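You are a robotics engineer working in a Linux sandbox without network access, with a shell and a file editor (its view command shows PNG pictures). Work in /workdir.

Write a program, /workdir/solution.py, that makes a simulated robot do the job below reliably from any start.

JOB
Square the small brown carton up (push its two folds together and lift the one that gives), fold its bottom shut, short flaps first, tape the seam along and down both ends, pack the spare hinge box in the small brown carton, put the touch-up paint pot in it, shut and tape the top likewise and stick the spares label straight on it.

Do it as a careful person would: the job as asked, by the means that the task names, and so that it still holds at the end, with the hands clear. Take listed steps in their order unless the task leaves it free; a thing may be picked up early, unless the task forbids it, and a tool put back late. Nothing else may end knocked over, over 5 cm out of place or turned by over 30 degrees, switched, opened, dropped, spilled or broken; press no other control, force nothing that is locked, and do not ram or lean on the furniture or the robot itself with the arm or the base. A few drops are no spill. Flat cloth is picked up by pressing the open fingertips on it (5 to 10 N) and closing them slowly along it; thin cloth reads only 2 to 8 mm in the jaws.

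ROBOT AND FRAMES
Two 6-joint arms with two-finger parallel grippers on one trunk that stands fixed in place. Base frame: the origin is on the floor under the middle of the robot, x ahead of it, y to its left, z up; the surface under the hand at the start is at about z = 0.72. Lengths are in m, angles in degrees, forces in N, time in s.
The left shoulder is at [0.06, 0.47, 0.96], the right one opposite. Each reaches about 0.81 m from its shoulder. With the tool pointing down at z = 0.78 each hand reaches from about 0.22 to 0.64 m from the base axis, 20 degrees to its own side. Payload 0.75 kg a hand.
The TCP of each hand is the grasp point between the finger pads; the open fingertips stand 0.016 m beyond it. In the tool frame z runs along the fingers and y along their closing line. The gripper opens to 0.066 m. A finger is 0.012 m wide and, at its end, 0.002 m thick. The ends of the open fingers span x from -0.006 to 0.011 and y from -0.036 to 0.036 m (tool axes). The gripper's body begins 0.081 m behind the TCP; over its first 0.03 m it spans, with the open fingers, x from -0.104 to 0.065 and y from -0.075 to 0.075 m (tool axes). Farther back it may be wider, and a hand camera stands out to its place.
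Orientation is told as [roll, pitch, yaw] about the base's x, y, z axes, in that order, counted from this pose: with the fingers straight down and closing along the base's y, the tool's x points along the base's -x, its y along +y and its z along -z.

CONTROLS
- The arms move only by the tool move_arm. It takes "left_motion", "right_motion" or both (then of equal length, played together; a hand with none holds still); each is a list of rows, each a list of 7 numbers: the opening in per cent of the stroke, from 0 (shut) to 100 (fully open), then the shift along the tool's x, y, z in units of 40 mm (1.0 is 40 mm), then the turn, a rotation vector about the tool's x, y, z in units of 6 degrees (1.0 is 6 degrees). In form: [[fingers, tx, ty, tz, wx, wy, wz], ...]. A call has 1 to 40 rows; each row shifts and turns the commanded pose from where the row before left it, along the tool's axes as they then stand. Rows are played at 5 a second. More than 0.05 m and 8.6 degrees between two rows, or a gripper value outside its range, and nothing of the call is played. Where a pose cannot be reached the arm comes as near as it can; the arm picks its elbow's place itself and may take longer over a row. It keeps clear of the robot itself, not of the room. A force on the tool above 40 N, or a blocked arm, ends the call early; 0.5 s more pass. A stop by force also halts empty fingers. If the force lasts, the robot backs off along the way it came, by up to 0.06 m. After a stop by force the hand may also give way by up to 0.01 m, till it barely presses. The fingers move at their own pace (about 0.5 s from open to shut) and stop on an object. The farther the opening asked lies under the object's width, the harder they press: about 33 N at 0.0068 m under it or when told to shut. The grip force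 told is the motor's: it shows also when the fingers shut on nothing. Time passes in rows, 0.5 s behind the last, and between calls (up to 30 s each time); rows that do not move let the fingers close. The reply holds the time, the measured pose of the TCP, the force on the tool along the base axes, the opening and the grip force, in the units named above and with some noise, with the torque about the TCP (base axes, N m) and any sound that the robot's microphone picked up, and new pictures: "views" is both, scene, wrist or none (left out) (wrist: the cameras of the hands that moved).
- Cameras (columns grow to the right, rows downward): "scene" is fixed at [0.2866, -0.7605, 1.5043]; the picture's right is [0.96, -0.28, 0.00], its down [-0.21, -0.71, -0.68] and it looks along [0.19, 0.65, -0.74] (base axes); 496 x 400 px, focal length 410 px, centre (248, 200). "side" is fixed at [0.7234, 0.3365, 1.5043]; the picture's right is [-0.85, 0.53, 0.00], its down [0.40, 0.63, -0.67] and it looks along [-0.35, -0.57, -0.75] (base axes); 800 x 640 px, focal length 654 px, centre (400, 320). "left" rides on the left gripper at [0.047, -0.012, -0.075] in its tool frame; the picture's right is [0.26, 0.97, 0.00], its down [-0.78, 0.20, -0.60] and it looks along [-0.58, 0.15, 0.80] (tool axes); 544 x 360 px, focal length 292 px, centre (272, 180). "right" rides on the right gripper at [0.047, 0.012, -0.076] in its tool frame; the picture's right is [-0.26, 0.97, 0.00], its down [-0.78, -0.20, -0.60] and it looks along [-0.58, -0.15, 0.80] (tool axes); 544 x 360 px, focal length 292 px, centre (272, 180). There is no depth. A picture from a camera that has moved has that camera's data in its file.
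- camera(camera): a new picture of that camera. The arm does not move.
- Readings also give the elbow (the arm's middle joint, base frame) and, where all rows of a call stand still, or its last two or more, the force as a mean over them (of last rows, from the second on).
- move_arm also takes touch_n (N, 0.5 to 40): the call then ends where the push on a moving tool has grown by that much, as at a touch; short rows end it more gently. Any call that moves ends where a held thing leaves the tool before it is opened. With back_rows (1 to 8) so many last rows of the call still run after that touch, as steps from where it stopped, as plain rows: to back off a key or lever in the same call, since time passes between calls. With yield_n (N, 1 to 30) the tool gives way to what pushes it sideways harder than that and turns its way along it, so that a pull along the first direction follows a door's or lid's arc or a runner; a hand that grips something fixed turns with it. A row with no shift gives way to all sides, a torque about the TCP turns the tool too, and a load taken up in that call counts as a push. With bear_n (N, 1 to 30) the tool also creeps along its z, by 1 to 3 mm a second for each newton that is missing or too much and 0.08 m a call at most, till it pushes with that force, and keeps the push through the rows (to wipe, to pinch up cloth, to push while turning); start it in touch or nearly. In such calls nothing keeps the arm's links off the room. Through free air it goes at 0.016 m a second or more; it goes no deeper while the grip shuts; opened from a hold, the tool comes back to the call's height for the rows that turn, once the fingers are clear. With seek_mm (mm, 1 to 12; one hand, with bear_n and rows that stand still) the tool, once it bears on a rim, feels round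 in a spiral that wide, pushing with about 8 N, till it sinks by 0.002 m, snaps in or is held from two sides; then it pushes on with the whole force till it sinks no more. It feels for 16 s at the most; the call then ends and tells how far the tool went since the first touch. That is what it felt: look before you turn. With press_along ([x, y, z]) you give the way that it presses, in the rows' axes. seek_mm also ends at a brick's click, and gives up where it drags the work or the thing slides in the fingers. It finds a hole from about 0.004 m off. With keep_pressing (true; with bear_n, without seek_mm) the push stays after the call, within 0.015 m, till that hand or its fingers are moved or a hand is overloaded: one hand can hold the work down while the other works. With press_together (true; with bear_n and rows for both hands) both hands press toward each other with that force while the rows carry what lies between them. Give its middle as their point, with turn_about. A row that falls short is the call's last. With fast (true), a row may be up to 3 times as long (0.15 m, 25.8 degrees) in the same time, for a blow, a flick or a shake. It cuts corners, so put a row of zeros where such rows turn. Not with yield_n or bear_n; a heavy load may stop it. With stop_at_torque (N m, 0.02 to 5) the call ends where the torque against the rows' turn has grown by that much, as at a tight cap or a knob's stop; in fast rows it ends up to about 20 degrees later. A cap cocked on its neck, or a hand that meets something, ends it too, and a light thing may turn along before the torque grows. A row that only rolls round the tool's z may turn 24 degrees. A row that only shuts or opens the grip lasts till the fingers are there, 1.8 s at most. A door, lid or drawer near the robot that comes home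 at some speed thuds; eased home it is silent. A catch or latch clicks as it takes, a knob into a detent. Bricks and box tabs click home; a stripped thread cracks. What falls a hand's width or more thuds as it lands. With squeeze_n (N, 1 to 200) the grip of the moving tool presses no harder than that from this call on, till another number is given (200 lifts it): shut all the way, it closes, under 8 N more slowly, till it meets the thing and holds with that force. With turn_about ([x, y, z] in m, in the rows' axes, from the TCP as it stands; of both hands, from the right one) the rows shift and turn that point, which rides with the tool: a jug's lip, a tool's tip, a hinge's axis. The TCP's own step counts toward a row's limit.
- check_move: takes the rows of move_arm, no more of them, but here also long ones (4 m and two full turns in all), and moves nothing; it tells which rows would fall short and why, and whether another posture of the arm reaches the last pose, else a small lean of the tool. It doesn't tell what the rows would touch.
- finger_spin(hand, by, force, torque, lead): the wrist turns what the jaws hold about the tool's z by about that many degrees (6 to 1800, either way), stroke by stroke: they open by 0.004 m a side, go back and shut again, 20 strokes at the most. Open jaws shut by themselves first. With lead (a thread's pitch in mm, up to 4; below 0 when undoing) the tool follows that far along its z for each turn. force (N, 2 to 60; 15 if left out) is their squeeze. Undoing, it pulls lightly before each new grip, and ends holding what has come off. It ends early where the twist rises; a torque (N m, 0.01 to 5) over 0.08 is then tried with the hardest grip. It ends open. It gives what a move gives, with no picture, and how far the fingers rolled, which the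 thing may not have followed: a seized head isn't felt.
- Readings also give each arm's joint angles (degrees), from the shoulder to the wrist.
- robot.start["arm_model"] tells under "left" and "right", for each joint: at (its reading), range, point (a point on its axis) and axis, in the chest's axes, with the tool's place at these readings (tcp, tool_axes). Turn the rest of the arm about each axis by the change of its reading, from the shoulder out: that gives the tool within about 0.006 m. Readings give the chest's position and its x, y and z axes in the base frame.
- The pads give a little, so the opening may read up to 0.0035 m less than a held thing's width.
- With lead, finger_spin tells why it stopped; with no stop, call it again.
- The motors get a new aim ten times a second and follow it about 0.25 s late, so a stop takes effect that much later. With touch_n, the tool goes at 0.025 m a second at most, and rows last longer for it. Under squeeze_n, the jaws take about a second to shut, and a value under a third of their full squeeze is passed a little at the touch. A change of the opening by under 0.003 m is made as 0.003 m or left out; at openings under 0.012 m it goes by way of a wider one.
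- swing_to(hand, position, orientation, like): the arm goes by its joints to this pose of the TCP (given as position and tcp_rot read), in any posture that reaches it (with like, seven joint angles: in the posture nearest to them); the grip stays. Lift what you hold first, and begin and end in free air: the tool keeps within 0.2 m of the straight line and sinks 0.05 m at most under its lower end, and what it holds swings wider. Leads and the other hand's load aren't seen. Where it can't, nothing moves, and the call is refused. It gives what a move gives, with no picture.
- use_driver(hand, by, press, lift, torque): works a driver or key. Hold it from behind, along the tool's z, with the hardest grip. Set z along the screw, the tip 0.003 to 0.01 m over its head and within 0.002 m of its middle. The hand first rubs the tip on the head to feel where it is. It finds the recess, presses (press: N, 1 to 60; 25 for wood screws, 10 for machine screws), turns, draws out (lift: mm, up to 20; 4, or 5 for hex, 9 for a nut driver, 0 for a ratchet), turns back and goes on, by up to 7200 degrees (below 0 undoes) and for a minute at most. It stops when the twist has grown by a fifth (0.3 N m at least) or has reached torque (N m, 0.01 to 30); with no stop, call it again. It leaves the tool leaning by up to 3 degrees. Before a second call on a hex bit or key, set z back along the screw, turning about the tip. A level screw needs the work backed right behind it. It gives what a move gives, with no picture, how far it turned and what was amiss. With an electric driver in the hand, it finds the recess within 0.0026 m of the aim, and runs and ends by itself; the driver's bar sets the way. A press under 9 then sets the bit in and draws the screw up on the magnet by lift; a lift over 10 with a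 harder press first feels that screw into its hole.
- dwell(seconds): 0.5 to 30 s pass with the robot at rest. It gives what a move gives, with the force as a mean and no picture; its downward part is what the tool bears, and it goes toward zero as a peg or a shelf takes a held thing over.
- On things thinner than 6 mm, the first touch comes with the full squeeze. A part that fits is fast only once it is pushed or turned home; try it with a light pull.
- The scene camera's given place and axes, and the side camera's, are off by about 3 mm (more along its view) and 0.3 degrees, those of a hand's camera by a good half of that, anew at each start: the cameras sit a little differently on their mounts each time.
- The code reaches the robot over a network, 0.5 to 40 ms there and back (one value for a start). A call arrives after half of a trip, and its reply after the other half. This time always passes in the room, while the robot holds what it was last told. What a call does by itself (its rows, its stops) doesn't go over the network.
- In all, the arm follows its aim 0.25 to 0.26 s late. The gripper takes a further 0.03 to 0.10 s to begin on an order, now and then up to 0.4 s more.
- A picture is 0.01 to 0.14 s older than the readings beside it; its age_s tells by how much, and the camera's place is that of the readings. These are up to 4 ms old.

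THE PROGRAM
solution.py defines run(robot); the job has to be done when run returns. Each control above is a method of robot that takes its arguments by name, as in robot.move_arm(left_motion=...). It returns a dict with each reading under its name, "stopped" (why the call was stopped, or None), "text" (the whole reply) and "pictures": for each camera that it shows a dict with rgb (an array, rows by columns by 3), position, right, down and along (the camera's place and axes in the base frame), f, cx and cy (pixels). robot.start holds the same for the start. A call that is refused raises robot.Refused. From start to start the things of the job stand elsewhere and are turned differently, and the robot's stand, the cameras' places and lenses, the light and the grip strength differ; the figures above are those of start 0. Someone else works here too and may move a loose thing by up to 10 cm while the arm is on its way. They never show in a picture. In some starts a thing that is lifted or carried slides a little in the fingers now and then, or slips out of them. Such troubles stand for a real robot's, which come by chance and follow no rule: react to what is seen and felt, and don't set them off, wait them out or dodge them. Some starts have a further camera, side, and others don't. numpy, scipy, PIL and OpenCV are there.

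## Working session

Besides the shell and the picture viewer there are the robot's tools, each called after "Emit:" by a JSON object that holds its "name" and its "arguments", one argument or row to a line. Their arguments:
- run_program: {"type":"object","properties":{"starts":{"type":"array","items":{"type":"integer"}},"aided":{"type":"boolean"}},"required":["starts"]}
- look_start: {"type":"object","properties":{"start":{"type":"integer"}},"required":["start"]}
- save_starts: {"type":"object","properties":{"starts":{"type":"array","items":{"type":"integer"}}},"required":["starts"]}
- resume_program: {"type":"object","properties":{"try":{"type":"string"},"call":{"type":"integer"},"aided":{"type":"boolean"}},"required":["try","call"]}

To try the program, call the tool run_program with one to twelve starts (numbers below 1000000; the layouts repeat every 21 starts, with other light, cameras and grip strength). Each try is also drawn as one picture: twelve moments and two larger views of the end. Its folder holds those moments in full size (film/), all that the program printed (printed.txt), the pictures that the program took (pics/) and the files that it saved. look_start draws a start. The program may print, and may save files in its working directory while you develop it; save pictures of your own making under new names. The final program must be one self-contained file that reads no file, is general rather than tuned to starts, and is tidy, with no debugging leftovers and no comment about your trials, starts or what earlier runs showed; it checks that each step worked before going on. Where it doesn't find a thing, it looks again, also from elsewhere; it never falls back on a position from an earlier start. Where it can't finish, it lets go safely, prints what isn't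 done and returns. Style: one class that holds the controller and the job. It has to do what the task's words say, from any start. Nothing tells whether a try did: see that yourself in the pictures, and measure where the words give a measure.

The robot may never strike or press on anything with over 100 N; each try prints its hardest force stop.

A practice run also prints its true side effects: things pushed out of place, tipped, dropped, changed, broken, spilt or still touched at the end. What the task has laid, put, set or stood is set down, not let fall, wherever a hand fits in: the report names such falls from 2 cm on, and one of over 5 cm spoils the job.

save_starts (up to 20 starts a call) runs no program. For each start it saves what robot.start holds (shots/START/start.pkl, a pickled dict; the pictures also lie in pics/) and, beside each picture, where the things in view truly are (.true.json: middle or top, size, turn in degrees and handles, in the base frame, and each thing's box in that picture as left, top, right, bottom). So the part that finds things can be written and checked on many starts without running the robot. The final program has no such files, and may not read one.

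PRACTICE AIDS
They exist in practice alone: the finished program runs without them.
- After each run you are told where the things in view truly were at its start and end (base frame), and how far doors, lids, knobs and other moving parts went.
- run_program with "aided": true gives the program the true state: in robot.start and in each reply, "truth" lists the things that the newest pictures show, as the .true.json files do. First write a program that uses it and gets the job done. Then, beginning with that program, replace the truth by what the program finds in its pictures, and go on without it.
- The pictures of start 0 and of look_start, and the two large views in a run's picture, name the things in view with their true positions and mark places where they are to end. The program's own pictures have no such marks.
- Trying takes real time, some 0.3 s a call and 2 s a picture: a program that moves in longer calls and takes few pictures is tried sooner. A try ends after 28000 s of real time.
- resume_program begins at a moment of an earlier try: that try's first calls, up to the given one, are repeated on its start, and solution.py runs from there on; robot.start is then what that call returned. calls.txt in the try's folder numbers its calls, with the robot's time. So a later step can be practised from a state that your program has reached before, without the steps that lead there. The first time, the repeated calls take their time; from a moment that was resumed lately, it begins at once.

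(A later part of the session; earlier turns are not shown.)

```bash
cd /workdir; cat src/a_geom.py src/c_body.py src/d_shapes.py; sed -n 140,280p src/e_fit.py
```

```text
"""Make up, pack, tape and label the small brown carton with two arms."""
import itertools
from contextlib import suppress

import cv2
import numpy as np
from scipy.optimize import least_squares
from scipy.spatial.transform import Rotation

HANDS = ('left', 'right')
X, Y, Z = np.eye(3)
TABLE = 0.72


# ---------------------------------------------------------------- geometry

def vec(*a):
    return np.array(a, float)


def norm(v):
    return float(np.linalg.norm(v))


def unit(v):
    v = np.asarray(v, float)
    return v / np.linalg.norm(v)


def cosd(a):
    return np.cos(np.radians(a))


def sind(a):
    return np.sin(np.radians(a))


def wrap(a, period=360.0):
    return (a + period / 2) % period - period / 2


def heading(v):
    return float(np.degrees(np.arctan2(v[1], v[0])))


def rotvec(v):
    """Rotation matrix of a rotation vector in radians."""
    return cv2.Rodrigues(np.asarray(v, float))[0]


def rot(axis, degrees):
    return rotvec(axis * (np.radians(degrees) / norm(axis)))


def log_rot(R):
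    return Rotation.from_matrix(R).as_rotvec()


def angle_between(Ra, Rb):
    return float(np.degrees(np.arccos(np.clip((np.sum(Ra * Rb) - 1) / 2, -1, 1))))


def between(a, b, share):
    """The pose at a share of the straight way from pose a to pose b."""
    return a[0] + (b[0] - a[0]) * share, a[1] @ rotvec(log_rot(a[1].T @ b[1]) * share)


def frame(z, x=None, y=None):
    """Axes with the given z, and x or y as near to the given direction as can be."""
    z = unit(z)
    if y is None:
        x = unit(np.asarray(x, float) - z * np.dot(x, z))
        return np.column_stack([x, np.cross(z, x), z])
    y = unit(np.asarray(y, float) - z * np.dot(y, z))
    return np.column_stack([np.cross(y, z), y, z])


# -------------------------------------------------------------------- arms

DOWN = np.diag([-1.0, 1.0, -1.0])
SHOULDER = {'left': vec(0.06, 0.47, 0.96), 'right': vec(0.06, -0.47, 0.96)}
JOINT_SIGN = {'left': vec(-1, 1, 1, -1, 1, -1), 'right': vec(1, 1, 1, 1, 1, 1)}
JOINT_LOW = vec(-175, -104, 2, -175, -105, -175)
JOINT_HIGH = vec(175, 70, 178, 175, 126, 175)
UPPER_ARM = vec(0.0595, 0, 0.3)
FOREARM = 0.3
WRIST_TO_TCP = 0.1998
TIP = 0.016
CAMERA_MOUNT = {
    'left': (vec(0.0468, -0.0124, -0.0753), frame([-0.577, 0.153, 0.802], x=[0.256, 0.967, 0])),
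    'right': (vec(0.0468, 0.0124, -0.0757), frame([-0.577, -0.153, 0.802], x=[-0.256, 0.967, 0])),
}


def links(hand, q, error=None):
    """TCP, tool axes, elbow and wrist at the joint readings q.

    error: joint offsets (degrees), shift (mm) and tilt (degrees) of the arm's foot, link lengths (mm).
    """
    shoulder, upper, forearm, R = SHOULDER[hand], UPPER_ARM, FOREARM, np.eye(3)
    if error is not None:
        q = q + error[:6]
        shoulder = shoulder + error[6:9] * 1e-3
        R = rotvec(np.radians([error[9], error[10], 0]))
        upper, forearm = upper + vec(error[11], 0, error[12]) * 1e-3, forearm + error[13] * 1e-3
    q = np.asarray(q, float) * JOINT_SIGN[hand]
    R = R @ rot(Z, q[0]) @ rot(Y, q[1])
    elbow = shoulder + R @ upper
    R = R @ rot(Y, q[2])
    wrist = elbow + R[:, 2] * forearm
    R = R @ rot(Z, q[3]) @ rot(Y, q[4]) @ rot(Z, q[5])
    return wrist + R[:, 2] * WRIST_TO_TCP, R, elbow, wrist


def fk(hand, q, error=None):
    return links(hand, q, error)[:2]


def corrected(hand, q, error, p, R):
    """The true pose of something on the tool that the motors read as (p, R)."""
    (p_read, R_read), (p_true, R_true) = fk(hand, q), fk(hand, q, error)
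    turn = R_true @ R_read.T
    return p_true + turn @ (p - p_read), turn @ R


def ik_all(hand, p, R):
    """Both wrist postures for a pose (elbow up); none where it is out of reach."""
    w = p - R[:, 2] * WRIST_TO_TCP - SHOULDER[hand]
    upper = norm(UPPER_ARM)
    lean = np.degrees(np.arctan2(UPPER_ARM[0], UPPER_ARM[2]))
    c = (w @ w - upper ** 2 - FOREARM ** 2) / (2 * upper * FOREARM)
    if abs(c) > 1:
        return []
    bend = np.degrees(np.arccos(c))
    q1, q3 = heading(w), bend + lean
    q2 = np.degrees(np.arctan2(np.hypot(w[0], w[1]), w[2])
                    - np.arctan2(FOREARM * sind(bend), upper + FOREARM * cosd(bend))) - lean
    M = (rot(Z, q1) @ rot(Y, q2 + q3)).T @ R
    q5 = np.degrees(np.arccos(np.clip(M[2, 2], -1, 1)))
    q4, q6 = heading(M[:, 2]), heading([-M[2, 0], M[2, 1]])
    return [vec(q1, q2, q3, q4, q5, q6) * JOINT_SIGN[hand],
            vec(q1, q2, q3, wrap(q4 + 180), -q5, wrap(q6 + 180)) * JOINT_SIGN[hand]]


def ik(hand, p, R, near, error):
    """The joint readings, in the posture nearest to near, that truly bring the tool to a pose; or None."""
    aim_p, aim_R, q = p, R, near + error[:6]
    for _ in range(3):
        choices = ik_all(hand, aim_p, aim_R)
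        if not choices:
            return None
        q = min(choices, key=lambda c: np.abs(c - q).sum())
        got_p, got_R = fk(hand, q - error[:6], error)
        aim_p, aim_R = aim_p + p - got_p, R @ got_R.T @ aim_R
    return q - error[:6]


def joint_torques(hand, q, force, point):
    """The torques with which the joints exert a force at a point given in the tool's axes."""
    def place(angles):
        p, R = fk(hand, angles)
        return p + R @ point
    here = place(q)
    return np.array([(place(q + e * 0.01) - here) @ force for e in np.eye(6)]) / np.radians(0.01)


def elbow_bend(hand, pose):
    """How far the elbow is bent at a pose. A nearly straight arm cannot press: its friction reads as a high force."""
    return next((q[2] for q in ik_all(hand, *pose)), 0.0)


def joint_margin(q):
    return min((q - JOINT_LOW).min(), (JOINT_HIGH - q).min())




# ------------------------------------------------------------------ clearance

def hand_balls(opening):
    """Balls (x, y, z, radius) in the tool's axes that cover the gripper."""
    balls = [(0.047, 0, -0.08, 0.028), (-0.07, 0, -0.135, 0.048), (0, 0, -0.15, 0.045), (0, 0, -0.2, 0.05),
             (0, 0, -0.095, 0.035)]
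    for side in (1, -1):
        y = side * opening / 2
        balls += [(0, y + side * 0.002, 0.011, 0.006), (0, y + side * 0.007, -0.008, 0.013),
                  (0, y + side * 0.014, -0.04, 0.024), (0, side * 0.05, -0.09, 0.035)]
    return np.array(balls)


def arm_balls(hand, q, error, on_tool):
    p, R, elbow, wrist = links(hand, q, error)
    forearm = [(*(wrist + (elbow - wrist) * k), 0.048) for k in (0.25, 0.5, 0.75, 1.0)]
    return np.vstack([np.column_stack([p + on_tool[:, :3] @ R.T, on_tool[:, 3]]), forearm])


def block(centre, size, yaw=0.0):
    """An obstacle: its middle, its half sizes and its axes."""
    return np.asarray(centre, float), np.asarray(size, float) / 2, rot(Z, yaw)


def gap_to_blocks(balls, blocks):
    gap = 1.0
    for centre, half, R in blocks:
        d = np.abs((balls[:, :3] - centre) @ R) - half
        gap = min(gap, (np.linalg.norm(np.maximum(d, 0), axis=1) + np.minimum(d.max(1), 0) - balls[:, 3]).min())
    return gap


def gap_between(a, b):
    return (np.linalg.norm(a[:, None, :3] - b[None, :, :3], axis=2) - a[:, None, 3] - b[None, :, 3]).min()


# The table, the robot's plinth, its two arm columns and the mast between them.
FIXTURES = [block((0.5, 0, TABLE - 0.5), (3, 3, 1)), block((-0.025, 0, 0.73), (0.4, 1.3, 0.2)),
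            block((0.06, 0.47, 0.9), (0.11, 0.11, 0.2)), block((0.06, -0.47, 0.9), (0.11, 0.11, 0.2)),
            block((-0.21, 0, 1.2), (0.08, 0.08, 0.9))]


# ------------------------------------------------------------------ the carton

# A place on the table is (x, y, heading). The lying carton's is the middle of the wall that it lies on,
# heading from its bottom to its top; the standing carton's is its middle, heading along its seam.
LONG, SHORT, WALL, CARD, FLAP = 0.24, 0.17, 0.101, 0.0035, 0.085
END = LONG / 2 + CARD
# How high the walls reach when the carton stands on its open flaps, and on its shut bottom.
HIGH_RIM, LOW_RIM = 0.1865, 0.103


def axes(place):
    a = vec(cosd(place[2]), sind(place[2]), 0)
    return a, np.cross(Z, a)


def at(place, along=0.0, across=0.0, height=0.0):
    a, b = axes(place)
    return vec(place[0], place[1], TABLE + height) + a * along + b * across


def moved(place, along=0.0, across=0.0):
    return vec(*at(place, along, across)[:2], place[2])


def tube_panels(middle, R, shear, flaps):
    """The carton's walls and flaps as (corner, side, side), in the middle of the card's thickness.

    R's x runs along the tube, its y along the first long wall, its z from that wall's middle into the tube.
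    flaps: for both ends, how far each wall's flap is folded in.
    """
    slant = vec(0, -cosd(shear), sind(shear)) * SHORT
    corners = [Y * LONG / 2, -Y * LONG / 2, -Y * LONG / 2 + slant, Y * LONG / 2 + slant]
    panels = []
    for k in range(4):
        start, side = corners[k], corners[(k + 1) % 4] - corners[k]
        run = unit(side)
        out = np.cross(X, run)
        start = start + out * CARD / 2
        panels.append((start - X * WALL / 2, side, X * WALL))
        for end, folds in zip((-1, 1), flaps):
            hinge = start + run * 0.001 + X * end * (WALL / 2 - CARD * (k % 2))
            panels.append((hinge, side - run * 0.002, (X * end * cosd(folds[k]) - out * sind(folds[k])) * FLAP))
    panels = np.array(panels) @ R.T
    panels[:, 0] += middle
    return panels


def lying_panels(place, shear):
    return tube_panels(at(place, height=CARD), rot(Z, place[2]), shear, np.zeros((2, 4)))


def standing_panels(place, rim, flaps, shear=90.0):
    """flaps: how far the upper ones are folded in; the right, near, left and far one."""
    a, b = axes(place)
    middle = at(place, SHORT / 2 * cosd(shear), -SHORT / 2 * sind(shear), rim - WALL / 2)
    return tube_panels(middle, frame(b, x=Z), shear, (np.full(4, 90.0 if rim < WALL + FLAP / 2 else 0.0), flaps))


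def balls_on(panels, radius=0.002):
    """Small balls all over some panels."""
    grid = np.array([(1, u, v) for u in np.linspace(0, 1, 6) for v in (0, 0.5, 1)])
    points = (grid @ panels).reshape(-1, 3)
    return np.column_stack([points, np.full(len(points), radius)])


# ------------------------------------------------------------------ hand poses

def fingertip(point, R, x=0.0, y=0.0):
    """The pose that puts the fingers' end, at (x, y) in the tool's axes, on a point."""
    return point - R @ vec(x, y, TIP), R


def leaning(toward, tilt):
    """Tool axes for a hand that points down and leans toward a side, its camera on that side."""
    return frame(-Z * cosd(tilt) - unit(toward) * sind(tilt), x=toward)


def shifted(pose, step):
    return pose[0] + step, pose[1]


def backed(pose, by):
    return shifted(pose, -pose[1][:, 2] * by)


def both(poses, change, *arguments):
    return {hand: change(pose, *arguments) for hand, pose in poses.items()}


def ways(*stops):
    """Each hand's list of poses, from a list of {hand: pose}."""
    return {hand: [stop[hand] for stop in stops] for hand in stops[0]}


def places_between(start, end, n):
    return [start + (end - start) * k / n for k in range(n + 1)]


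def balls_at(pose, opening=0.066):
    return placed_balls(pose, hand_balls(opening))


# The ways in which the contents may come to rest, and their sizes then. The fingers close on the second.
SIZES = {'box': (0.085, 0.052, 0.042), 'box on its side': (0.085, 0.042, 0.052),
         'box on its end': (0.042, 0.052, 0.085),
         'pot': (0.05, 0.051, 0.056), 'pot on its side': (0.056, 0.05, 0.052)}
# The things as blocks (middle, size) in the axes of their places.
BULK = {
    **{lie: [((0, 0, size[2] / 2), size)] for lie, size in SIZES.items()},
    'gun': [((0, 0, 0.029), (0.1, 0.108, 0.058)), ((0.079, -0.044, 0.029), (0.08, 0.055, 0.058)),
            ((-0.121, -0.027, 0.025), (0.137, 0.022, 0.05))],
    'feeder': [((0, 0.0264, 0.0375), (0.12, 0.118, 0.075)), ((0, -0.045, 0.075), (0.076, 0.026, 0.004))],
    'leaflet': [((0, 0.0125 * k, 0.033 + 0.066 * k), (0.42, 0.193 - 0.025 * k, 0.066)) for k in range(4)],
}


# The tape gun's axes, from the middle of its roll: x away from its handle, y away from its roller, z up as it lies.
GUN_HEIGHT = 0.029
ROLLER, ROLLER_RADIUS = vec(0.105, -0.059, 0), 0.013
GUN_GRASP = vec(-0.082, -0.027, -0.006), frame([sind(38), 0, -cosd(38)], y=-Y)
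HANDLE = np.array([(x, y, 0.0165) for x, y in ((-0.125, -0.037), (-0.06, -0.037), (-0.06, -0.017), (-0.125, -0.017))])
GUN_BALLS = np.array([(0, 0, 0, 0.06), (0.105, -0.059, 0, 0.03), (0.064, -0.039, 0, 0.03),
                      (-0.166, -0.027, 0, 0.025), (-0.096, -0.027, 0, 0.025)])
NOTHING = np.zeros((0, 4))


def compose(outer, inner):
    return outer[0] + outer[1] @ inner[0], outer[1] @ inner[1]


def inverse(pose):
    return -pose[1].T @ pose[0], pose[1].T


def placed_balls(pose, balls):
    return np.column_stack([pose[0] + balls[:, :3] @ pose[1].T, balls[:, 3]])


def gun_at(place, along, height, slope):
    """The gun's pose with its roller over the seam, its body rising by slope degrees from the near end."""
    a = axes(place)[0]
    x, y = a * cosd(slope) - Z * sind(slope), a * sind(slope) + Z * cosd(slope)
    R = np.column_stack([x, y, np.cross(x, y)])
    return at(place, along, 0, height) - R @ ROLLER, R
    low, high = Z * (min(heights) - 0.001), Z * max(heights)
    edges = [(a + Z * height, b + Z * height) for a, b in zip(ring, ring[1:]) for height in heights]
    ring = ring[::n // 12]
    panels = [(a + low, b - a, high - low) for a, b in zip(ring, ring[1:])]
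    panels += [(a + high, b - a, c - a) for a, b, c in zip(ring, ring[1:], ring[7:])]
    return np.array(edges), np.array(panels)


def joined(*shapes):
    return tuple(np.vstack(parts) for parts in zip(*shapes))


def posed(shape, pose):
    panels = shape[1] @ pose[1].T
    panels[:, 0] += pose[0]
    return shape[0] @ pose[1].T + pose[0], panels


def sheet_of(corner, side, other_side):
    panels = np.array([(corner, side, other_side)])
    return rims(panels)[0], panels


# The things in the axes of their places, from the table up. The pot on its side heads toward its lid.
POT = joined(drum(0, 0, 0.026, 0.043, 0.056), drum(0, 0, 0.024, 0))
POT_FLANKS = np.array([[(0, y, 0), (0, y, 0.056)] for y in (-0.025, 0.025)]), np.zeros((0, 3, 3))
SHAPES = {
    **{lie: cuboid(*BULK[lie][0]) for lie in SIZES if lie.startswith('box')},
    'pot': POT,
    'pot on its side': posed(joined(POT, POT_FLANKS), (vec(-0.028, 0, 0.0255), rot(Y, 90))),
    'gun': joined(drum(0, 0, 0.054, 0.006, 0.054, n=48), drum(0, 0, 0.0375, 0.054),
                  sheet_of((-0.1865, -0.037, 0.046), X * 0.123, Y * 0.02), drum(0.104, -0.06, 0.012, 0.056, n=12)),
    'feeder': joined(sheet_of((-0.038, -0.057, 0.075), X * 0.076, Y * 0.114),
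                     cuboid((0, 0.028, 0.036), (0.11, 0.11, 0.072))),
    'leaflet': sheet_of((-0.21, -0.0965, 0.002), X * 0.42, vec(0, 0.134, 0.263)),
}
LABEL = sheet_of((-0.057, -0.038, 0), X * 0.114, Y * 0.076)
THINGS = ('box', 'pot', 'gun', 'feeder', 'leaflet')
# How far a thing may be turned: at first, and between two looks; and in what steps that is tried.
TURNED = {'box': (90, 90, 15), 'box on its side': (90, 90, 15), 'box on its end': (90, 90, 15), 'pot': (0, 0, 1),
          'pot on its side': (180, 180, 20), 'gun': (180, 48, 8), 'feeder': (180, 48, 12), 'leaflet': (48, 0, 4)}
ALL_OVER, MOVED = ((0.56, -0.26), (0.3, 0.54)), (0.132, 0.132)


def shape_at(lie, place):
    return posed(SHAPES[lie], (at(place), rot(Z, place[2])))


def fit_thing(lie, views, near=None, walls=None):
    """Where a thing shows best in some pictures, and how well: anywhere on the table, near a place,
    or on the floor of a carton with these walls."""
    def inside(place):
        return joined(posed(shape_at(lie, place), (Z * 0.005, np.eye(3))), (np.zeros((0, 2, 3)), walls))

    first, later, step = TURNED[lie]
    if walls is not None:
        return fit(views, inside, near, (0.1, 0.1, first), (0.012, 0.012, step))
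    guess, spans = ((*ALL_OVER[0], -90), (*ALL_OVER[1], first)) if near is None else (near, (*MOVED, later))
    return fit(views, lambda place: shape_at(lie, place), guess, spans, (0.012, 0.012, step))


def red_outline(view):
    """The pixels round the largest red patch of a picture, but for those on its border or round a highlight."""
    red, green, blue = np.moveaxis(np.log(cv2.GaussianBlur(view['rgb'].astype(np.float32), (0, 0), 1.2) + 12), 2, 0)
    mask = cv2.morphologyEx(np.uint8(red - green - np.abs(green - blue) > 0.38), cv2.MORPH_OPEN, np.ones((15, 15)))
    outlines = cv2.findContours(mask, cv2.RETR_EXTERNAL, cv2.CHAIN_APPROX_NONE)[0]
    outline = max(outlines, key=cv2.contourArea, default=np.zeros((1, 1, 2), np.int32))
    hull = cv2.convexHull(outline)
    return np.array([(u, v) for u, v in outline[:, 0].tolist()
                     if 0 < v < len(mask) - 1 and cv2.pointPolygonTest(hull, (u, v), True) < 7]).reshape(-1, 2)


def snapped(view, pixels, normals, reach):
    """Pixels moved along their normals, by up to reach, onto the steepest step in the picture."""
    offsets, rgb = np.arange(-reach, reach + 0.1, 0.25), cv2.GaussianBlur(view['rgb'].astype(np.float32), (0, 0), 0.8)
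    lines = [(pixels + normals[:, ::-1] * (-aside, aside))[:, None] + normals[:, None] * offsets[:, None]
             for aside in (-3, -1.5, 0, 1.5, 3)]
    profiles = sum(cv2.remap(rgb, np.float32(line), None, cv2.INTER_CUBIC) for line in lines)
    k = np.linalg.norm(profiles[:, 4:] - profiles[:, :-4], axis=2).argmax(1) + 2
    return (pixels + normals * offsets[k, None])[(k > 2) & (k < len(offsets) - 3)]


def gun_in_hand(view, tool, before):
    """The gun's pose in the tool's axes, from its red handle between the fingers; or None.
    It may have slid, and have sunk about the closing line from its pose before."""
    def in_hand(x):
        return compose((vec(x[0], x[3], x[1]), rot(Y, -x[2])), inverse(GUN_GRASP))

    def beyond(x):
        """How far each pixel of the outline lies outside the handle's sides and end, and their normals."""
        p, R = compose(tool, in_hand(x))
        corners = project(view, p + HANDLE @ R.T)
        normals = np.array([unit((b - a)[::-1] * (-1, 1)) for a, b in zip(corners, corners[1:])])
        return np.einsum('pki,ki->pk', outline[:, None] - corners[:3], normals), normals

    def misses(x):
        return np.concatenate([beyond(x)[0].max(1), x / spread])

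    sunk = min(0.5 - np.degrees(log_rot(before[1] @ GUN_GRASP[1]))[1], 17)
    bounds = (-1, -1, sunk, -1), (1, 1, 19, 1)
    outline, x, spread = red_outline(view), vec(0, 0, sunk + 1, 0), vec(0.01, 0.01, 10, 0.002)
    for scales, reach in (((20, 4, 1.5), 6), ((2, 0.7), 3), ((2, 0.7), 0)):
        for scale in scales:
            x = least_squares(misses, x, bounds=bounds, x_scale=spread, loss='cauchy', f_scale=scale).x
        out, normals = beyond(x)
        if np.sum(np.abs(out.max(1)) < 3) < 150:
            return None
        if reach:
            normals, straight = normals[out.argmax(1)], np.sort(out, axis=1)[:, 1] < -12
            outline = snapped(view, (outline - normals * out.max(1)[:, None])[straight], normals[straight], reach)
    return in_hand(x)


def colour_at(view, points, panels):
    """The middling colour of some points in a picture, as logarithms; not a number unless most are in view."""
    pixels = np.round(project(view, points)).astype(int)
    seen = in_sight(view['p'], points, panels) & (pixels >= 0).all(1) & (pixels < view['free'].shape[::-1]).all(1)
    u, v = pixels[seen].T
    colours = view['rgb'][v, u][view['free'][v, u] > 0]
    return np.log(np.median(colours, axis=0) + 4) if len(colours) > 0.6 * len(points) else np.full(3, np.nan)


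def tape_shows(views, pose, panels):
    """How much more orange a face of the carton is on both sides of the seam than farther from it.
    The pose lies on the seam, with its y across it and its z out of the face."""
    patch = np.array([(x, y, 0) for x in (-0.004, 0, 0.004) for y in (-0.002, 0, 0.002)])
    gains = [0.0]
    for view in views:
        if pose[1][:, 2] @ unit(view['p'] - pose[0]) > 0.2:
            orange = np.array([colour_at(view, pose[0] + (patch + Y * y) @ pose[1].T, panels) @ (1, 0, -1)
                               for y in (-0.007, 0.007, -0.055, 0.055)])
            gains.append(orange[:2].min() - np.fmin(*orange[2:]))
    return np.nanmax(gains)
```

```bash
cd /workdir && cat src/[a-y]_*.py > solution.py && cp solution.py old/final_098.py && python3 -c "import solution" && (python3 -m pyflakes solution.py 2>/dev/null || true); grep -n "truth\|open(\|pickle\|STATE" solution.py; wc -l solution.py
```

```text
2329 solution.py
```

Emit:
{"name": "run_program", "arguments": {
  "starts": [50004,50005,50006,50007,50008,50009,50010,50011,50012,50013,50014,50015]
}}

```text
start 50004: the program ran to its end; ended at 1009 s after 539 calls; force stops 0; side effects: none; picture: runs/098_start50004/film.png
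truly, at the start (base frame, m): small brown carton middle [0.468, -0.068, 0.722], turned -88.0 degrees; spare hinge box middle [0.443, -0.416, 0.741], turned -30.0 degrees; small brown carton inside top [0.423, -0.069, 0.808], turned -88.0 degrees; touch-up paint pot middle [0.592, -0.429, 0.748], turned -98.0 degrees; spares label middle [0.524, 0.15, 0.795], turned -95.0 degrees; red tape gun middle [0.434, -0.54, 0.749], turned 1.0 degrees; small brown carton right wall middle [0.474, -0.273, 0.725], turned to 2.0 degrees (shut 90.0, open 0.0); small brown carton back bottom flap middle [0.379, -0.24, 0.732], turned to 0.0 degrees (shut 90.0, open 0.0); small brown carton back wall middle [0.473, -0.237, 0.732], turned to 178.0 degrees (shut 90.0, open 0.0); small brown carton right top flap middle [0.564, -0.27, 0.725], turned to -0.0 degrees (shut 90.0, open 0.0); small brown carton left bottom flap middle [0.377, -0.035, 0.729], turned to 0.0 degrees (shut 90.0, open 0.0); small brown carton back top flap middle [0.567, -0.234, 0.732], turned to 0.0 degrees (shut 90.0, open 0.0); small brown carton front bottom flap middle [0.374, -0.071, 0.722], turned to 0.0 degrees (shut 90.0, open 0.0); small brown carton left wall middle [0.467, -0.032, 0.729], turned to 2.0 degrees (shut 90.0, open 0.0); label feeder middle [0.55, 0.148, 0.757], turned -95.0 degrees; carton leaflet middle [0.746, -0.192, 0.853], turned -90.0 degrees
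truly, at the end (base frame, m): small brown carton middle [0.348, -0.162, 0.772], turned 148.0 degrees; spare hinge box middle [0.374, -0.121, 0.744], turned -122.0 degrees; small brown carton inside top [0.394, -0.089, 0.728], turned 148.0 degrees; touch-up paint pot middle [0.412, -0.053, 0.751], turned -86.0 degrees; spares label middle [0.417, -0.056, 0.825], turned -121.0 degrees; small brown carton front top flap middle [0.371, -0.126, 0.823], turned to 90.2 degrees (shut 90.0, open 0.0); small brown carton left top flap middle [0.458, -0.13, 0.817], turned to 93.2 degrees (shut 90.0, open 0.0); red tape gun middle [0.437, -0.539, 0.749], turned 1.0 degrees
truly, parts that move: small brown carton right wall turns from 90 (shut) to 0 (open) degrees: 2 at the start, 2 to 135 on the way, 87.8 at the end; small brown carton back bottom flap turns from 90 (shut) to 0 (open) degrees: 0 at the start, -2.9 to 90.4 on the way, 90 at the end; small brown carton back wall turns from 90 (shut) to 0 (open) degrees: 178 at the start, 45 to 178 on the way, 92.2 at the end; small brown carton right top flap turns from 90 (shut) to 0 (open) degrees: -0 at the start, -0 to 155.2 on the way, 93.7 at the end; small brown carton left bottom flap turns from 90 (shut) to 0 (open) degrees: 0 at the start, 0 to 158.4 on the way, 89.7 at the end; small brown carton back top flap turns from 90 (shut) to 0 (open) degrees: 0 at the start, -0.5 to 90.4 on the way, 90.4 at the end; small brown carton front bottom flap turns from 90 (shut) to 0 (open) degrees: 0 at the start, -2.9 to 90.5 on the way, 90 at the end; small brown carton left wall turns from 90 (shut) to 0 (open) degrees: 2 at the start, 2 to 135 on the way, 87.8 at the end
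The carton is packed, taped and labelled.

start 50005: the program ran to its end; ended at 1163 s after 612 calls; force stops 0; side effects: none; picture: runs/098_start50005/film.png
truly, at the start (base frame, m): small brown carton middle [0.385, -0.038, 0.722], turned -92.0 degrees; spare hinge box middle [0.443, -0.416, 0.741], turned 110.0 degrees; small brown carton inside top [0.34, -0.036, 0.808], turned -92.0 degrees; touch-up paint pot middle [0.538, -0.431, 0.748], turned -97.0 degrees; spares label middle [0.533, 0.148, 0.795], turned -72.0 degrees; small brown carton back wall middle [0.378, -0.208, 0.732], turned to 178.0 degrees (shut 90.0, open 0.0); small brown carton back bottom flap middle [0.285, -0.204, 0.732], turned to 0.0 degrees (shut 90.0, open 0.0); small brown carton back top flap middle [0.472, -0.211, 0.732], turned to 0.0 degrees (shut 90.0, open 0.0); small brown carton left wall middle [0.386, -0.003, 0.729], turned to 2.0 degrees (shut 90.0, open 0.0); small brown carton left bottom flap middle [0.296, 0.001, 0.729], turned to 0.0 degrees (shut 90.0, open 0.0); small brown carton front bottom flap middle [0.291, -0.034, 0.722], turned to 0.0 degrees (shut 90.0, open 0.0); small brown carton left top flap middle [0.476, -0.006, 0.729], turned to 0.0 degrees (shut 90.0, open 0.0); small brown carton front top flap middle [0.478, -0.041, 0.722], turned to 0.0 degrees (shut 90.0, open 0.0); label feeder middle [0.558, 0.156, 0.757], turned -72.0 degrees; red tape gun middle [0.445, -0.571, 0.749], turned 3.0 degrees; carton leaflet middle [0.739, -0.175, 0.853], turned -106.0 degrees
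truly, at the end (base frame, m): small brown carton middle [0.34, -0.168, 0.772], turned 146.0 degrees; spare hinge box middle [0.364, -0.127, 0.744], turned 56.0 degrees; small brown carton inside top [0.388, -0.096, 0.728], turned 146.0 degrees; touch-up paint pot middle [0.411, -0.057, 0.751], turned -85.0 degrees; spares label middle [0.409, -0.059, 0.825], turned -123.0 degrees; small brown carton front top flap middle [0.363, -0.133, 0.823], turned to 90.2 degrees (shut 90.0, open 0.0); small brown carton left top flap middle [0.45, -0.139, 0.817], turned to 93.3 degrees (shut 90.0, open 0.0)
truly, parts that move: small brown carton back wall turns from 90 (shut) to 0 (open) degrees: 178 at the start, 45 to 178 on the way, 92 at the end; small brown carton back bottom flap turns from 90 (shut) to 0 (open) degrees: 0 at the start, -1.9 to 90.4 on the way, 90 at the end; small brown carton back top flap turns from 90 (shut) to 0 (open) degrees: 0 at the start, -0.5 to 90.4 on the way, 90.3 at the end; small brown carton left wall turns from 90 (shut) to 0 (open) degrees: 2 at the start, 2 to 135 on the way, 88 at the end; small brown carton left bottom flap turns from 90 (shut) to 0 (open) degrees: 0 at the start, 0 to 160.6 on the way, 93.8 at the end; small brown carton front bottom flap turns from 90 (shut) to 0 (open) degrees: 0 at the start, -3.9 to 90.5 on the way, 90 at the end; small brown carton left top flap turns from 90 (shut) to 0 (open) degrees: 0 at the start, 0 to 155.5 on the way, 93.3 at the end; small brown carton front top flap turns from 90 (shut) to 0 (open) degrees: 0 at the start, -0.4 to 90.4 on the way, 90.2 at the end
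Mishap: a pose is out of reach.
Mishap: a pose is out of reach.
The carton is packed, taped and labelled.

start 50006: the program ran to its end; ended at 1028 s after 547 calls; force stops 0; side effects: none; picture: runs/098_start50006/film.png
truly, at the start (base frame, m): spare hinge box middle [0.439, -0.411, 0.741], turned 108.0 degrees; small brown carton inside top [0.415, -0.055, 0.808], turned -90.0 degrees; touch-up paint pot middle [0.59, -0.41, 0.748], turned -90.0 degrees; spares label middle [0.544, 0.16, 0.795], turned -90.0 degrees; small brown carton left bottom flap middle [0.37, -0.02, 0.729], turned to 0.0 degrees (shut 90.0, open 0.0); small brown carton front bottom flap middle [0.366, -0.055, 0.722], turned to 0.0 degrees (shut 90.0, open 0.0); small brown carton left wall middle [0.46, -0.02, 0.729], turned to 2.0 degrees (shut 90.0, open 0.0); small brown carton back bottom flap middle [0.366, -0.225, 0.732], turned to 0.0 degrees (shut 90.0, open 0.0); small brown carton right bottom flap middle [0.37, -0.26, 0.725], turned to -0.0 degrees (shut 90.0, open 0.0); small brown carton back wall middle [0.46, -0.225, 0.732], turned to 178.0 degrees (shut 90.0, open 0.0); small brown carton right wall middle [0.46, -0.26, 0.725], turned to 2.0 degrees (shut 90.0, open 0.0); small brown carton left top flap middle [0.55, -0.02, 0.729], turned to 0.0 degrees (shut 90.0, open 0.0); label feeder middle [0.57, 0.16, 0.757], turned -90.0 degrees; small brown carton front top flap middle [0.554, -0.055, 0.722], turned to 0.0 degrees (shut 90.0, open 0.0); small brown carton back top flap middle [0.554, -0.225, 0.732], turned to 0.0 degrees (shut 90.0, open 0.0); small brown carton right top flap middle [0.55, -0.26, 0.725], turned to -0.0 degrees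 (shut 90.0, open 0.0)
truly, at the end (base frame, m): small brown carton middle [0.338, -0.169, 0.772], turned 147.0 degrees; spare hinge box middle [0.362, -0.128, 0.744], turned 57.0 degrees; small brown carton inside top [0.385, -0.096, 0.728], turned 147.0 degrees; touch-up paint pot middle [0.405, -0.055, 0.751], turned -77.0 degrees; spares label middle [0.404, -0.058, 0.825], turned -122.0 degrees; small brown carton front top flap middle [0.362, -0.132, 0.823], turned to 90.2 degrees (shut 90.0, open 0.0); small brown carton left top flap middle [0.448, -0.137, 0.818], turned to 91.2 degrees (shut 90.0, open 0.0)
truly, parts that move: small brown carton left bottom flap turns from 90 (shut) to 0 (open) degrees: 0 at the start, 0 to 161.3 on the way, 94.2 at the end; small brown carton front bottom flap turns from 90 (shut) to 0 (open) degrees: 0 at the start, -1.6 to 90.5 on the way, 90 at the end; small brown carton left wall turns from 90 (shut) to 0 (open) degrees: 2 at the start, 2 to 135 on the way, 87.8 at the end; small brown carton back bottom flap turns from 90 (shut) to 0 (open) degrees: 0 at the start, -2.2 to 90.4 on the way, 90 at the end; small brown carton right bottom flap turns from 90 (shut) to 0 (open) degrees: -0 at the start, -0 to 158.8 on the way, 89.7 at the end; small brown carton back wall turns from 90 (shut) to 0 (open) degrees: 178 at the start, 45 to 178 on the way, 92.2 at the end; small brown carton right wall turns from 90 (shut) to 0 (open) degrees: 2 at the start, 2 to 135 on the way, 87.8 at the end; small brown carton left top flap turns from 90 (shut) to 0 (open) degrees: 0 at the start, 0 to 156.3 on the way, 91.2 at the end
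The carton is packed, taped and labelled.

start 50007: the program ran to its end; ended at 1022 s after 532 calls; force stops 0; side effects: none; picture: runs/098_start50007/film.png
truly, at the start (base frame, m): small brown carton middle [0.452, -0.046, 0.722], turned -85.0 degrees; spare hinge box middle [0.46, -0.405, 0.741], turned -77.0 degrees; small brown carton inside top [0.407, -0.05, 0.808], turned -85.0 degrees; touch-up paint pot middle [0.595, -0.399, 0.748], turned -89.0 degrees; spares label middle [0.578, 0.16, 0.795], turned -94.0 degrees; small brown carton back bottom flap middle [0.372, -0.223, 0.732], turned to 0.0 degrees (shut 90.0, open 0.0); small brown carton back wall middle [0.466, -0.215, 0.732], turned to 178.0 degrees (shut 90.0, open 0.0); small brown carton left bottom flap middle [0.359, -0.018, 0.729], turned to 0.0 degrees (shut 90.0, open 0.0); small brown carton front bottom flap middle [0.358, -0.054, 0.722], turned to 0.0 degrees (shut 90.0, open 0.0); small brown carton back top flap middle [0.559, -0.207, 0.732], turned to 0.0 degrees (shut 90.0, open 0.0); small brown carton left wall middle [0.449, -0.011, 0.729], turned to 2.0 degrees (shut 90.0, open 0.0); red tape gun middle [0.509, -0.561, 0.749], turned -9.0 degrees; small brown carton left top flap middle [0.538, -0.003, 0.729], turned to 0.0 degrees (shut 90.0, open 0.0)
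truly, at the end (base frame, m): small brown carton middle [0.346, -0.162, 0.772], turned 148.0 degrees; spare hinge box middle [0.368, -0.12, 0.744], turned -123.0 degrees; touch-up paint pot middle [0.413, -0.046, 0.751], turned -77.0 degrees; spares label middle [0.41, -0.053, 0.825], turned -122.0 degrees; small brown carton front top flap middle [0.369, -0.126, 0.823], turned to 90.1 degrees (shut 90.0, open 0.0); small brown carton left top flap middle [0.455, -0.131, 0.817], turned to 93.3 degrees (shut 90.0, open 0.0)
truly, parts that move: small brown carton back bottom flap turns from 90 (shut) to 0 (open) degrees: 0 at the start, -2.7 to 90.5 on the way, 90 at the end; small brown carton back wall turns from 90 (shut) to 0 (open) degrees: 178 at the start, 45 to 178 on the way, 92.2 at the end; small brown carton left bottom flap turns from 90 (shut) to 0 (open) degrees: 0 at the start, 0 to 160.7 on the way, 93.7 at the end; small brown carton front bottom flap turns from 90 (shut) to 0 (open) degrees: 0 at the start, -3.7 to 90.5 on the way, 90 at the end; small brown carton back top flap turns from 90 (shut) to 0 (open) degrees: 0 at the start, -0.6 to 90.4 on the way, 90.3 at the end; small brown carton left wall turns from 90 (shut) to 0 (open) degrees: 2 at the start, 2 to 135 on the way, 87.8 at the end; small brown carton left top flap turns from 90 (shut) to 0 (open) degrees: 0 at the start, 0 to 155.8 on the way, 93.3 at the end; small brown carton front top flap turns from 90 (shut) to 0 (open) degrees: 0 at the start, -0.7 to 90.4 on the way, 90.1 at the end
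The carton is packed, taped and labelled.

start 50008: the program ran to its end; ended at 1024 s after 539 calls; force stops 0; side effects: none; picture: runs/098_start50008/film.png
truly, at the start (base frame, m): spare hinge box middle [0.392, -0.448, 0.741], turned 49.0 degrees; small brown carton inside top [0.319, -0.1, 0.808], turned -76.0 degrees; touch-up paint pot middle [0.536, -0.436, 0.748], turned -85.0 degrees; spares label middle [0.521, 0.103, 0.795], turned -86.0 degrees; small brown carton left wall middle [0.354, -0.055, 0.729], turned to 2.0 degrees (shut 90.0, open 0.0); small brown carton left top flap middle [0.441, -0.033, 0.729], turned to 0.0 degrees (shut 90.0, open 0.0); small brown carton left bottom flap middle [0.266, -0.077, 0.729], turned to 0.0 degrees (shut 90.0, open 0.0); small brown carton front top flap middle [0.453, -0.066, 0.722], turned to 0.0 degrees (shut 90.0, open 0.0); small brown carton front bottom flap middle [0.271, -0.112, 0.722], turned to 0.0 degrees (shut 90.0, open 0.0); label feeder middle [0.547, 0.105, 0.757], turned -86.0 degrees; small brown carton back bottom flap middle [0.312, -0.277, 0.732], turned to 0.0 degrees (shut 90.0, open 0.0); small brown carton right bottom flap middle [0.325, -0.31, 0.725], turned to -0.0 degrees (shut 90.0, open 0.0); small brown carton back wall middle [0.403, -0.254, 0.732], turned to 178.0 degrees (shut 90.0, open 0.0); small brown carton right top flap middle [0.499, -0.266, 0.725], turned to -0.0 degrees (shut 90.0, open 0.0); small brown carton back top flap middle [0.494, -0.231, 0.732], turned to 0.0 degrees (shut 90.0, open 0.0); red tape gun middle [0.44, -0.59, 0.749], turned 1.0 degrees
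truly, at the end (base frame, m): small brown carton middle [0.341, -0.164, 0.772], turned 147.0 degrees; spare hinge box middle [0.364, -0.122, 0.744], turned 57.0 degrees; small brown carton inside top [0.389, -0.091, 0.728], turned 147.0 degrees; touch-up paint pot middle [0.408, -0.052, 0.751], turned -73.0 degrees; spares label middle [0.41, -0.057, 0.825], turned -124.0 degrees; small brown carton front top flap middle [0.365, -0.128, 0.823], turned to 90.3 degrees (shut 90.0, open 0.0); small brown carton left top flap middle [0.452, -0.134, 0.816], turned to 93.6 degrees (shut 90.0, open 0.0)
truly, parts that move: small brown carton left wall turns from 90 (shut) to 0 (open) degrees: 2 at the start, 2 to 135 on the way, 88.5 at the end; small brown carton left top flap turns from 90 (shut) to 0 (open) degrees: 0 at the start, -1.3 to 156.2 on the way, 93.6 at the end; small brown carton left bottom flap turns from 90 (shut) to 0 (open) degrees: 0 at the start, -0.2 to 162.8 on the way, 93.9 at the end; small brown carton front top flap turns from 90 (shut) to 0 (open) degrees: 0 at the start, -0.4 to 90.4 on the way, 90.3 at the end; small brown carton front bottom flap turns from 90 (shut) to 0 (open) degrees: 0 at the start, -1.8 to 90.6 on the way, 90 at the end; small brown carton back bottom flap turns from 90 (shut) to 0 (open) degrees: 0 at the start, -1.5 to 90.4 on the way, 90 at the end; small brown carton right bottom flap turns from 90 (shut) to 0 (open) degrees: -0 at the start, -0 to 156.1 on the way, 89.8 at the end; small brown carton back wall turns from 90 (shut) to 0 (open) degrees: 178 at the start, 45 to 178 on the way, 91.5 at the end
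The carton is packed, taped and labelled.

start 50009: the program ran to its end; ended at 1104 s after 576 calls; force stops 0; side effects: none; picture: runs/098_start50009/film.png
truly, at the start (base frame, m): small brown carton middle [0.46, -0.055, 0.722], turned -90.0 degrees; spare hinge box middle [0.426, -0.416, 0.741], turned 162.0 degrees; small brown carton inside top [0.415, -0.055, 0.808], turned -90.0 degrees; touch-up paint pot middle [0.59, -0.41, 0.748], turned -90.0 degrees; spares label middle [0.544, 0.16, 0.795], turned -90.0 degrees; small brown carton back bottom flap middle [0.366, -0.225, 0.732], turned to 0.0 degrees (shut 90.0, open 0.0); small brown carton right bottom flap middle [0.37, -0.26, 0.725], turned to -0.0 degrees (shut 90.0, open 0.0); small brown carton back wall middle [0.46, -0.225, 0.732], turned to 178.0 degrees (shut 90.0, open 0.0); small brown carton right wall middle [0.46, -0.26, 0.725], turned to 2.0 degrees (shut 90.0, open 0.0); small brown carton back top flap middle [0.554, -0.225, 0.732], turned to 0.0 degrees (shut 90.0, open 0.0); small brown carton right top flap middle [0.55, -0.26, 0.725], turned to -0.0 degrees (shut 90.0, open 0.0); small brown carton front bottom flap middle [0.366, -0.055, 0.722], turned to 0.0 degrees (shut 90.0, open 0.0); small brown carton left bottom flap middle [0.37, -0.02, 0.729], turned to 0.0 degrees (shut 90.0, open 0.0); small brown carton left wall middle [0.46, -0.02, 0.729], turned to 2.0 degrees (shut 90.0, open 0.0); small brown carton front top flap middle [0.554, -0.055, 0.722], turned to 0.0 degrees (shut 90.0, open 0.0); small brown carton left top flap middle [0.55, -0.02, 0.729], turned to 0.0 degrees (shut 90.0, open 0.0)
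truly, at the end (base frame, m): small brown carton middle [0.339, -0.171, 0.772], turned 147.0 degrees; spare hinge box middle [0.362, -0.133, 0.744], turned 57.0 degrees; small brown carton inside top [0.385, -0.098, 0.728], turned 147.0 degrees; touch-up paint pot middle [0.41, -0.059, 0.751], turned -77.0 degrees; spares label middle [0.408, -0.059, 0.825], turned -122.0 degrees
truly, parts that move: small brown carton back bottom flap turns from 90 (shut) to 0 (open) degrees: 0 at the start, -1.9 to 90.4 on the way, 90 at the end; small brown carton right bottom flap turns from 90 (shut) to 0 (open) degrees: -0 at the start, -0 to 158.7 on the way, 91 at the end; small brown carton back wall turns from 90 (shut) to 0 (open) degrees: 178 at the start, 45 to 178 on the way, 92.2 at the end; small brown carton right wall turns from 90 (shut) to 0 (open) degrees: 2 at the start, 2 to 135 on the way, 87.8 at the end; small brown carton back top flap turns from 90 (shut) to 0 (open) degrees: 0 at the start, -0.1 to 90.4 on the way, 90.4 at the end; small brown carton right top flap turns from 90 (shut) to 0 (open) degrees: -0 at the start, -0 to 155.9 on the way, 93.6 at the end; small brown carton front bottom flap turns from 90 (shut) to 0 (open) degrees: 0 at the start, -3.4 to 90.5 on the way, 90 at the end; small brown carton left bottom flap turns from 90 (shut) to 0 (open) degrees: 0 at the start, 0 to 160.6 on the way, 93.8 at the end
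Mishap: the gun has slipped out of the fingers.
The carton is packed, taped and labelled.

start 50010: the program ran to its end; ended at 1026 s after 541 calls; force stops 0; side effects: none; picture: runs/098_start50010/film.png
truly, at the start (base frame, m): small brown carton middle [0.439, -0.066, 0.722], turned -78.0 degrees; spare hinge box middle [0.505, -0.4, 0.741], turned 66.0 degrees; small brown carton inside top [0.396, -0.076, 0.808], turned -78.0 degrees; touch-up paint pot middle [0.596, -0.422, 0.748], turned -95.0 degrees; spares label middle [0.545, 0.156, 0.795], turned -77.0 degrees; small brown carton left bottom flap middle [0.344, -0.051, 0.729], turned to 0.0 degrees (shut 90.0, open 0.0); small brown carton left wall middle [0.432, -0.032, 0.729], turned to 2.0 degrees (shut 90.0, open 0.0); small brown carton front bottom flap middle [0.348, -0.086, 0.722], turned to 0.0 degrees (shut 90.0, open 0.0); small brown carton right bottom flap middle [0.396, -0.286, 0.725], turned to -0.0 degrees (shut 90.0, open 0.0); small brown carton back bottom flap middle [0.384, -0.252, 0.732], turned to 0.0 degrees (shut 90.0, open 0.0); small brown carton back wall middle [0.476, -0.232, 0.732], turned to 178.0 degrees (shut 90.0, open 0.0); small brown carton left top flap middle [0.52, -0.013, 0.729], turned to 0.0 degrees (shut 90.0, open 0.0); small brown carton front top flap middle [0.531, -0.046, 0.722], turned to 0.0 degrees (shut 90.0, open 0.0); small brown carton right top flap middle [0.571, -0.247, 0.725], turned to -0.0 degrees (shut 90.0, open 0.0); small brown carton back top flap middle [0.567, -0.212, 0.732], turned to 0.0 degrees (shut 90.0, open 0.0); label feeder middle [0.57, 0.162, 0.757], turned -77.0 degrees
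truly, at the end (base frame, m): small brown carton middle [0.339, -0.167, 0.772], turned 147.0 degrees; spare hinge box middle [0.363, -0.126, 0.744], turned -123.0 degrees; small brown carton inside top [0.386, -0.094, 0.728], turned 147.0 degrees; touch-up paint pot middle [0.408, -0.058, 0.751], turned -84.0 degrees; spares label middle [0.409, -0.064, 0.825], turned -123.0 degrees; small brown carton front top flap middle [0.363, -0.131, 0.823], turned to 90.2 degrees (shut 90.0, open 0.0); small brown carton left top flap middle [0.449, -0.137, 0.818], turned to 91.0 degrees (shut 90.0, open 0.0)
truly, parts that move: small brown carton left bottom flap turns from 90 (shut) to 0 (open) degrees: 0 at the start, 0 to 159.9 on the way, 92.7 at the end; small brown carton left wall turns from 90 (shut) to 0 (open) degrees: 2 at the start, 2 to 135 on the way, 87.8 at the end; small brown carton front bottom flap turns from 90 (shut) to 0 (open) degrees: 0 at the start, -4.9 to 90.5 on the way, 90 at the end; small brown carton right bottom flap turns from 90 (shut) to 0 (open) degrees: -0 at the start, -0.1 to 157.1 on the way, 89.8 at the end; small brown carton back bottom flap turns from 90 (shut) to 0 (open) degrees: 0 at the start, -2.5 to 90.5 on the way, 90 at the end; small brown carton back wall turns from 90 (shut) to 0 (open) degrees: 178 at the start, 45 to 178 on the way, 92.2 at the end; small brown carton left top flap turns from 90 (shut) to 0 (open) degrees: 0 at the start, -0.1 to 154.5 on the way, 91 at the end; small brown carton front top flap turns from 90 (shut) to 0 (open) degrees: 0 at the start, -0.7 to 90.3 on the way, 90.2 at the end
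The carton is packed, taped and labelled.

start 50011: the program ran to its end; ended at 1029 s after 541 calls; force stops 0; side effects: none; picture: runs/098_start50011/film.png
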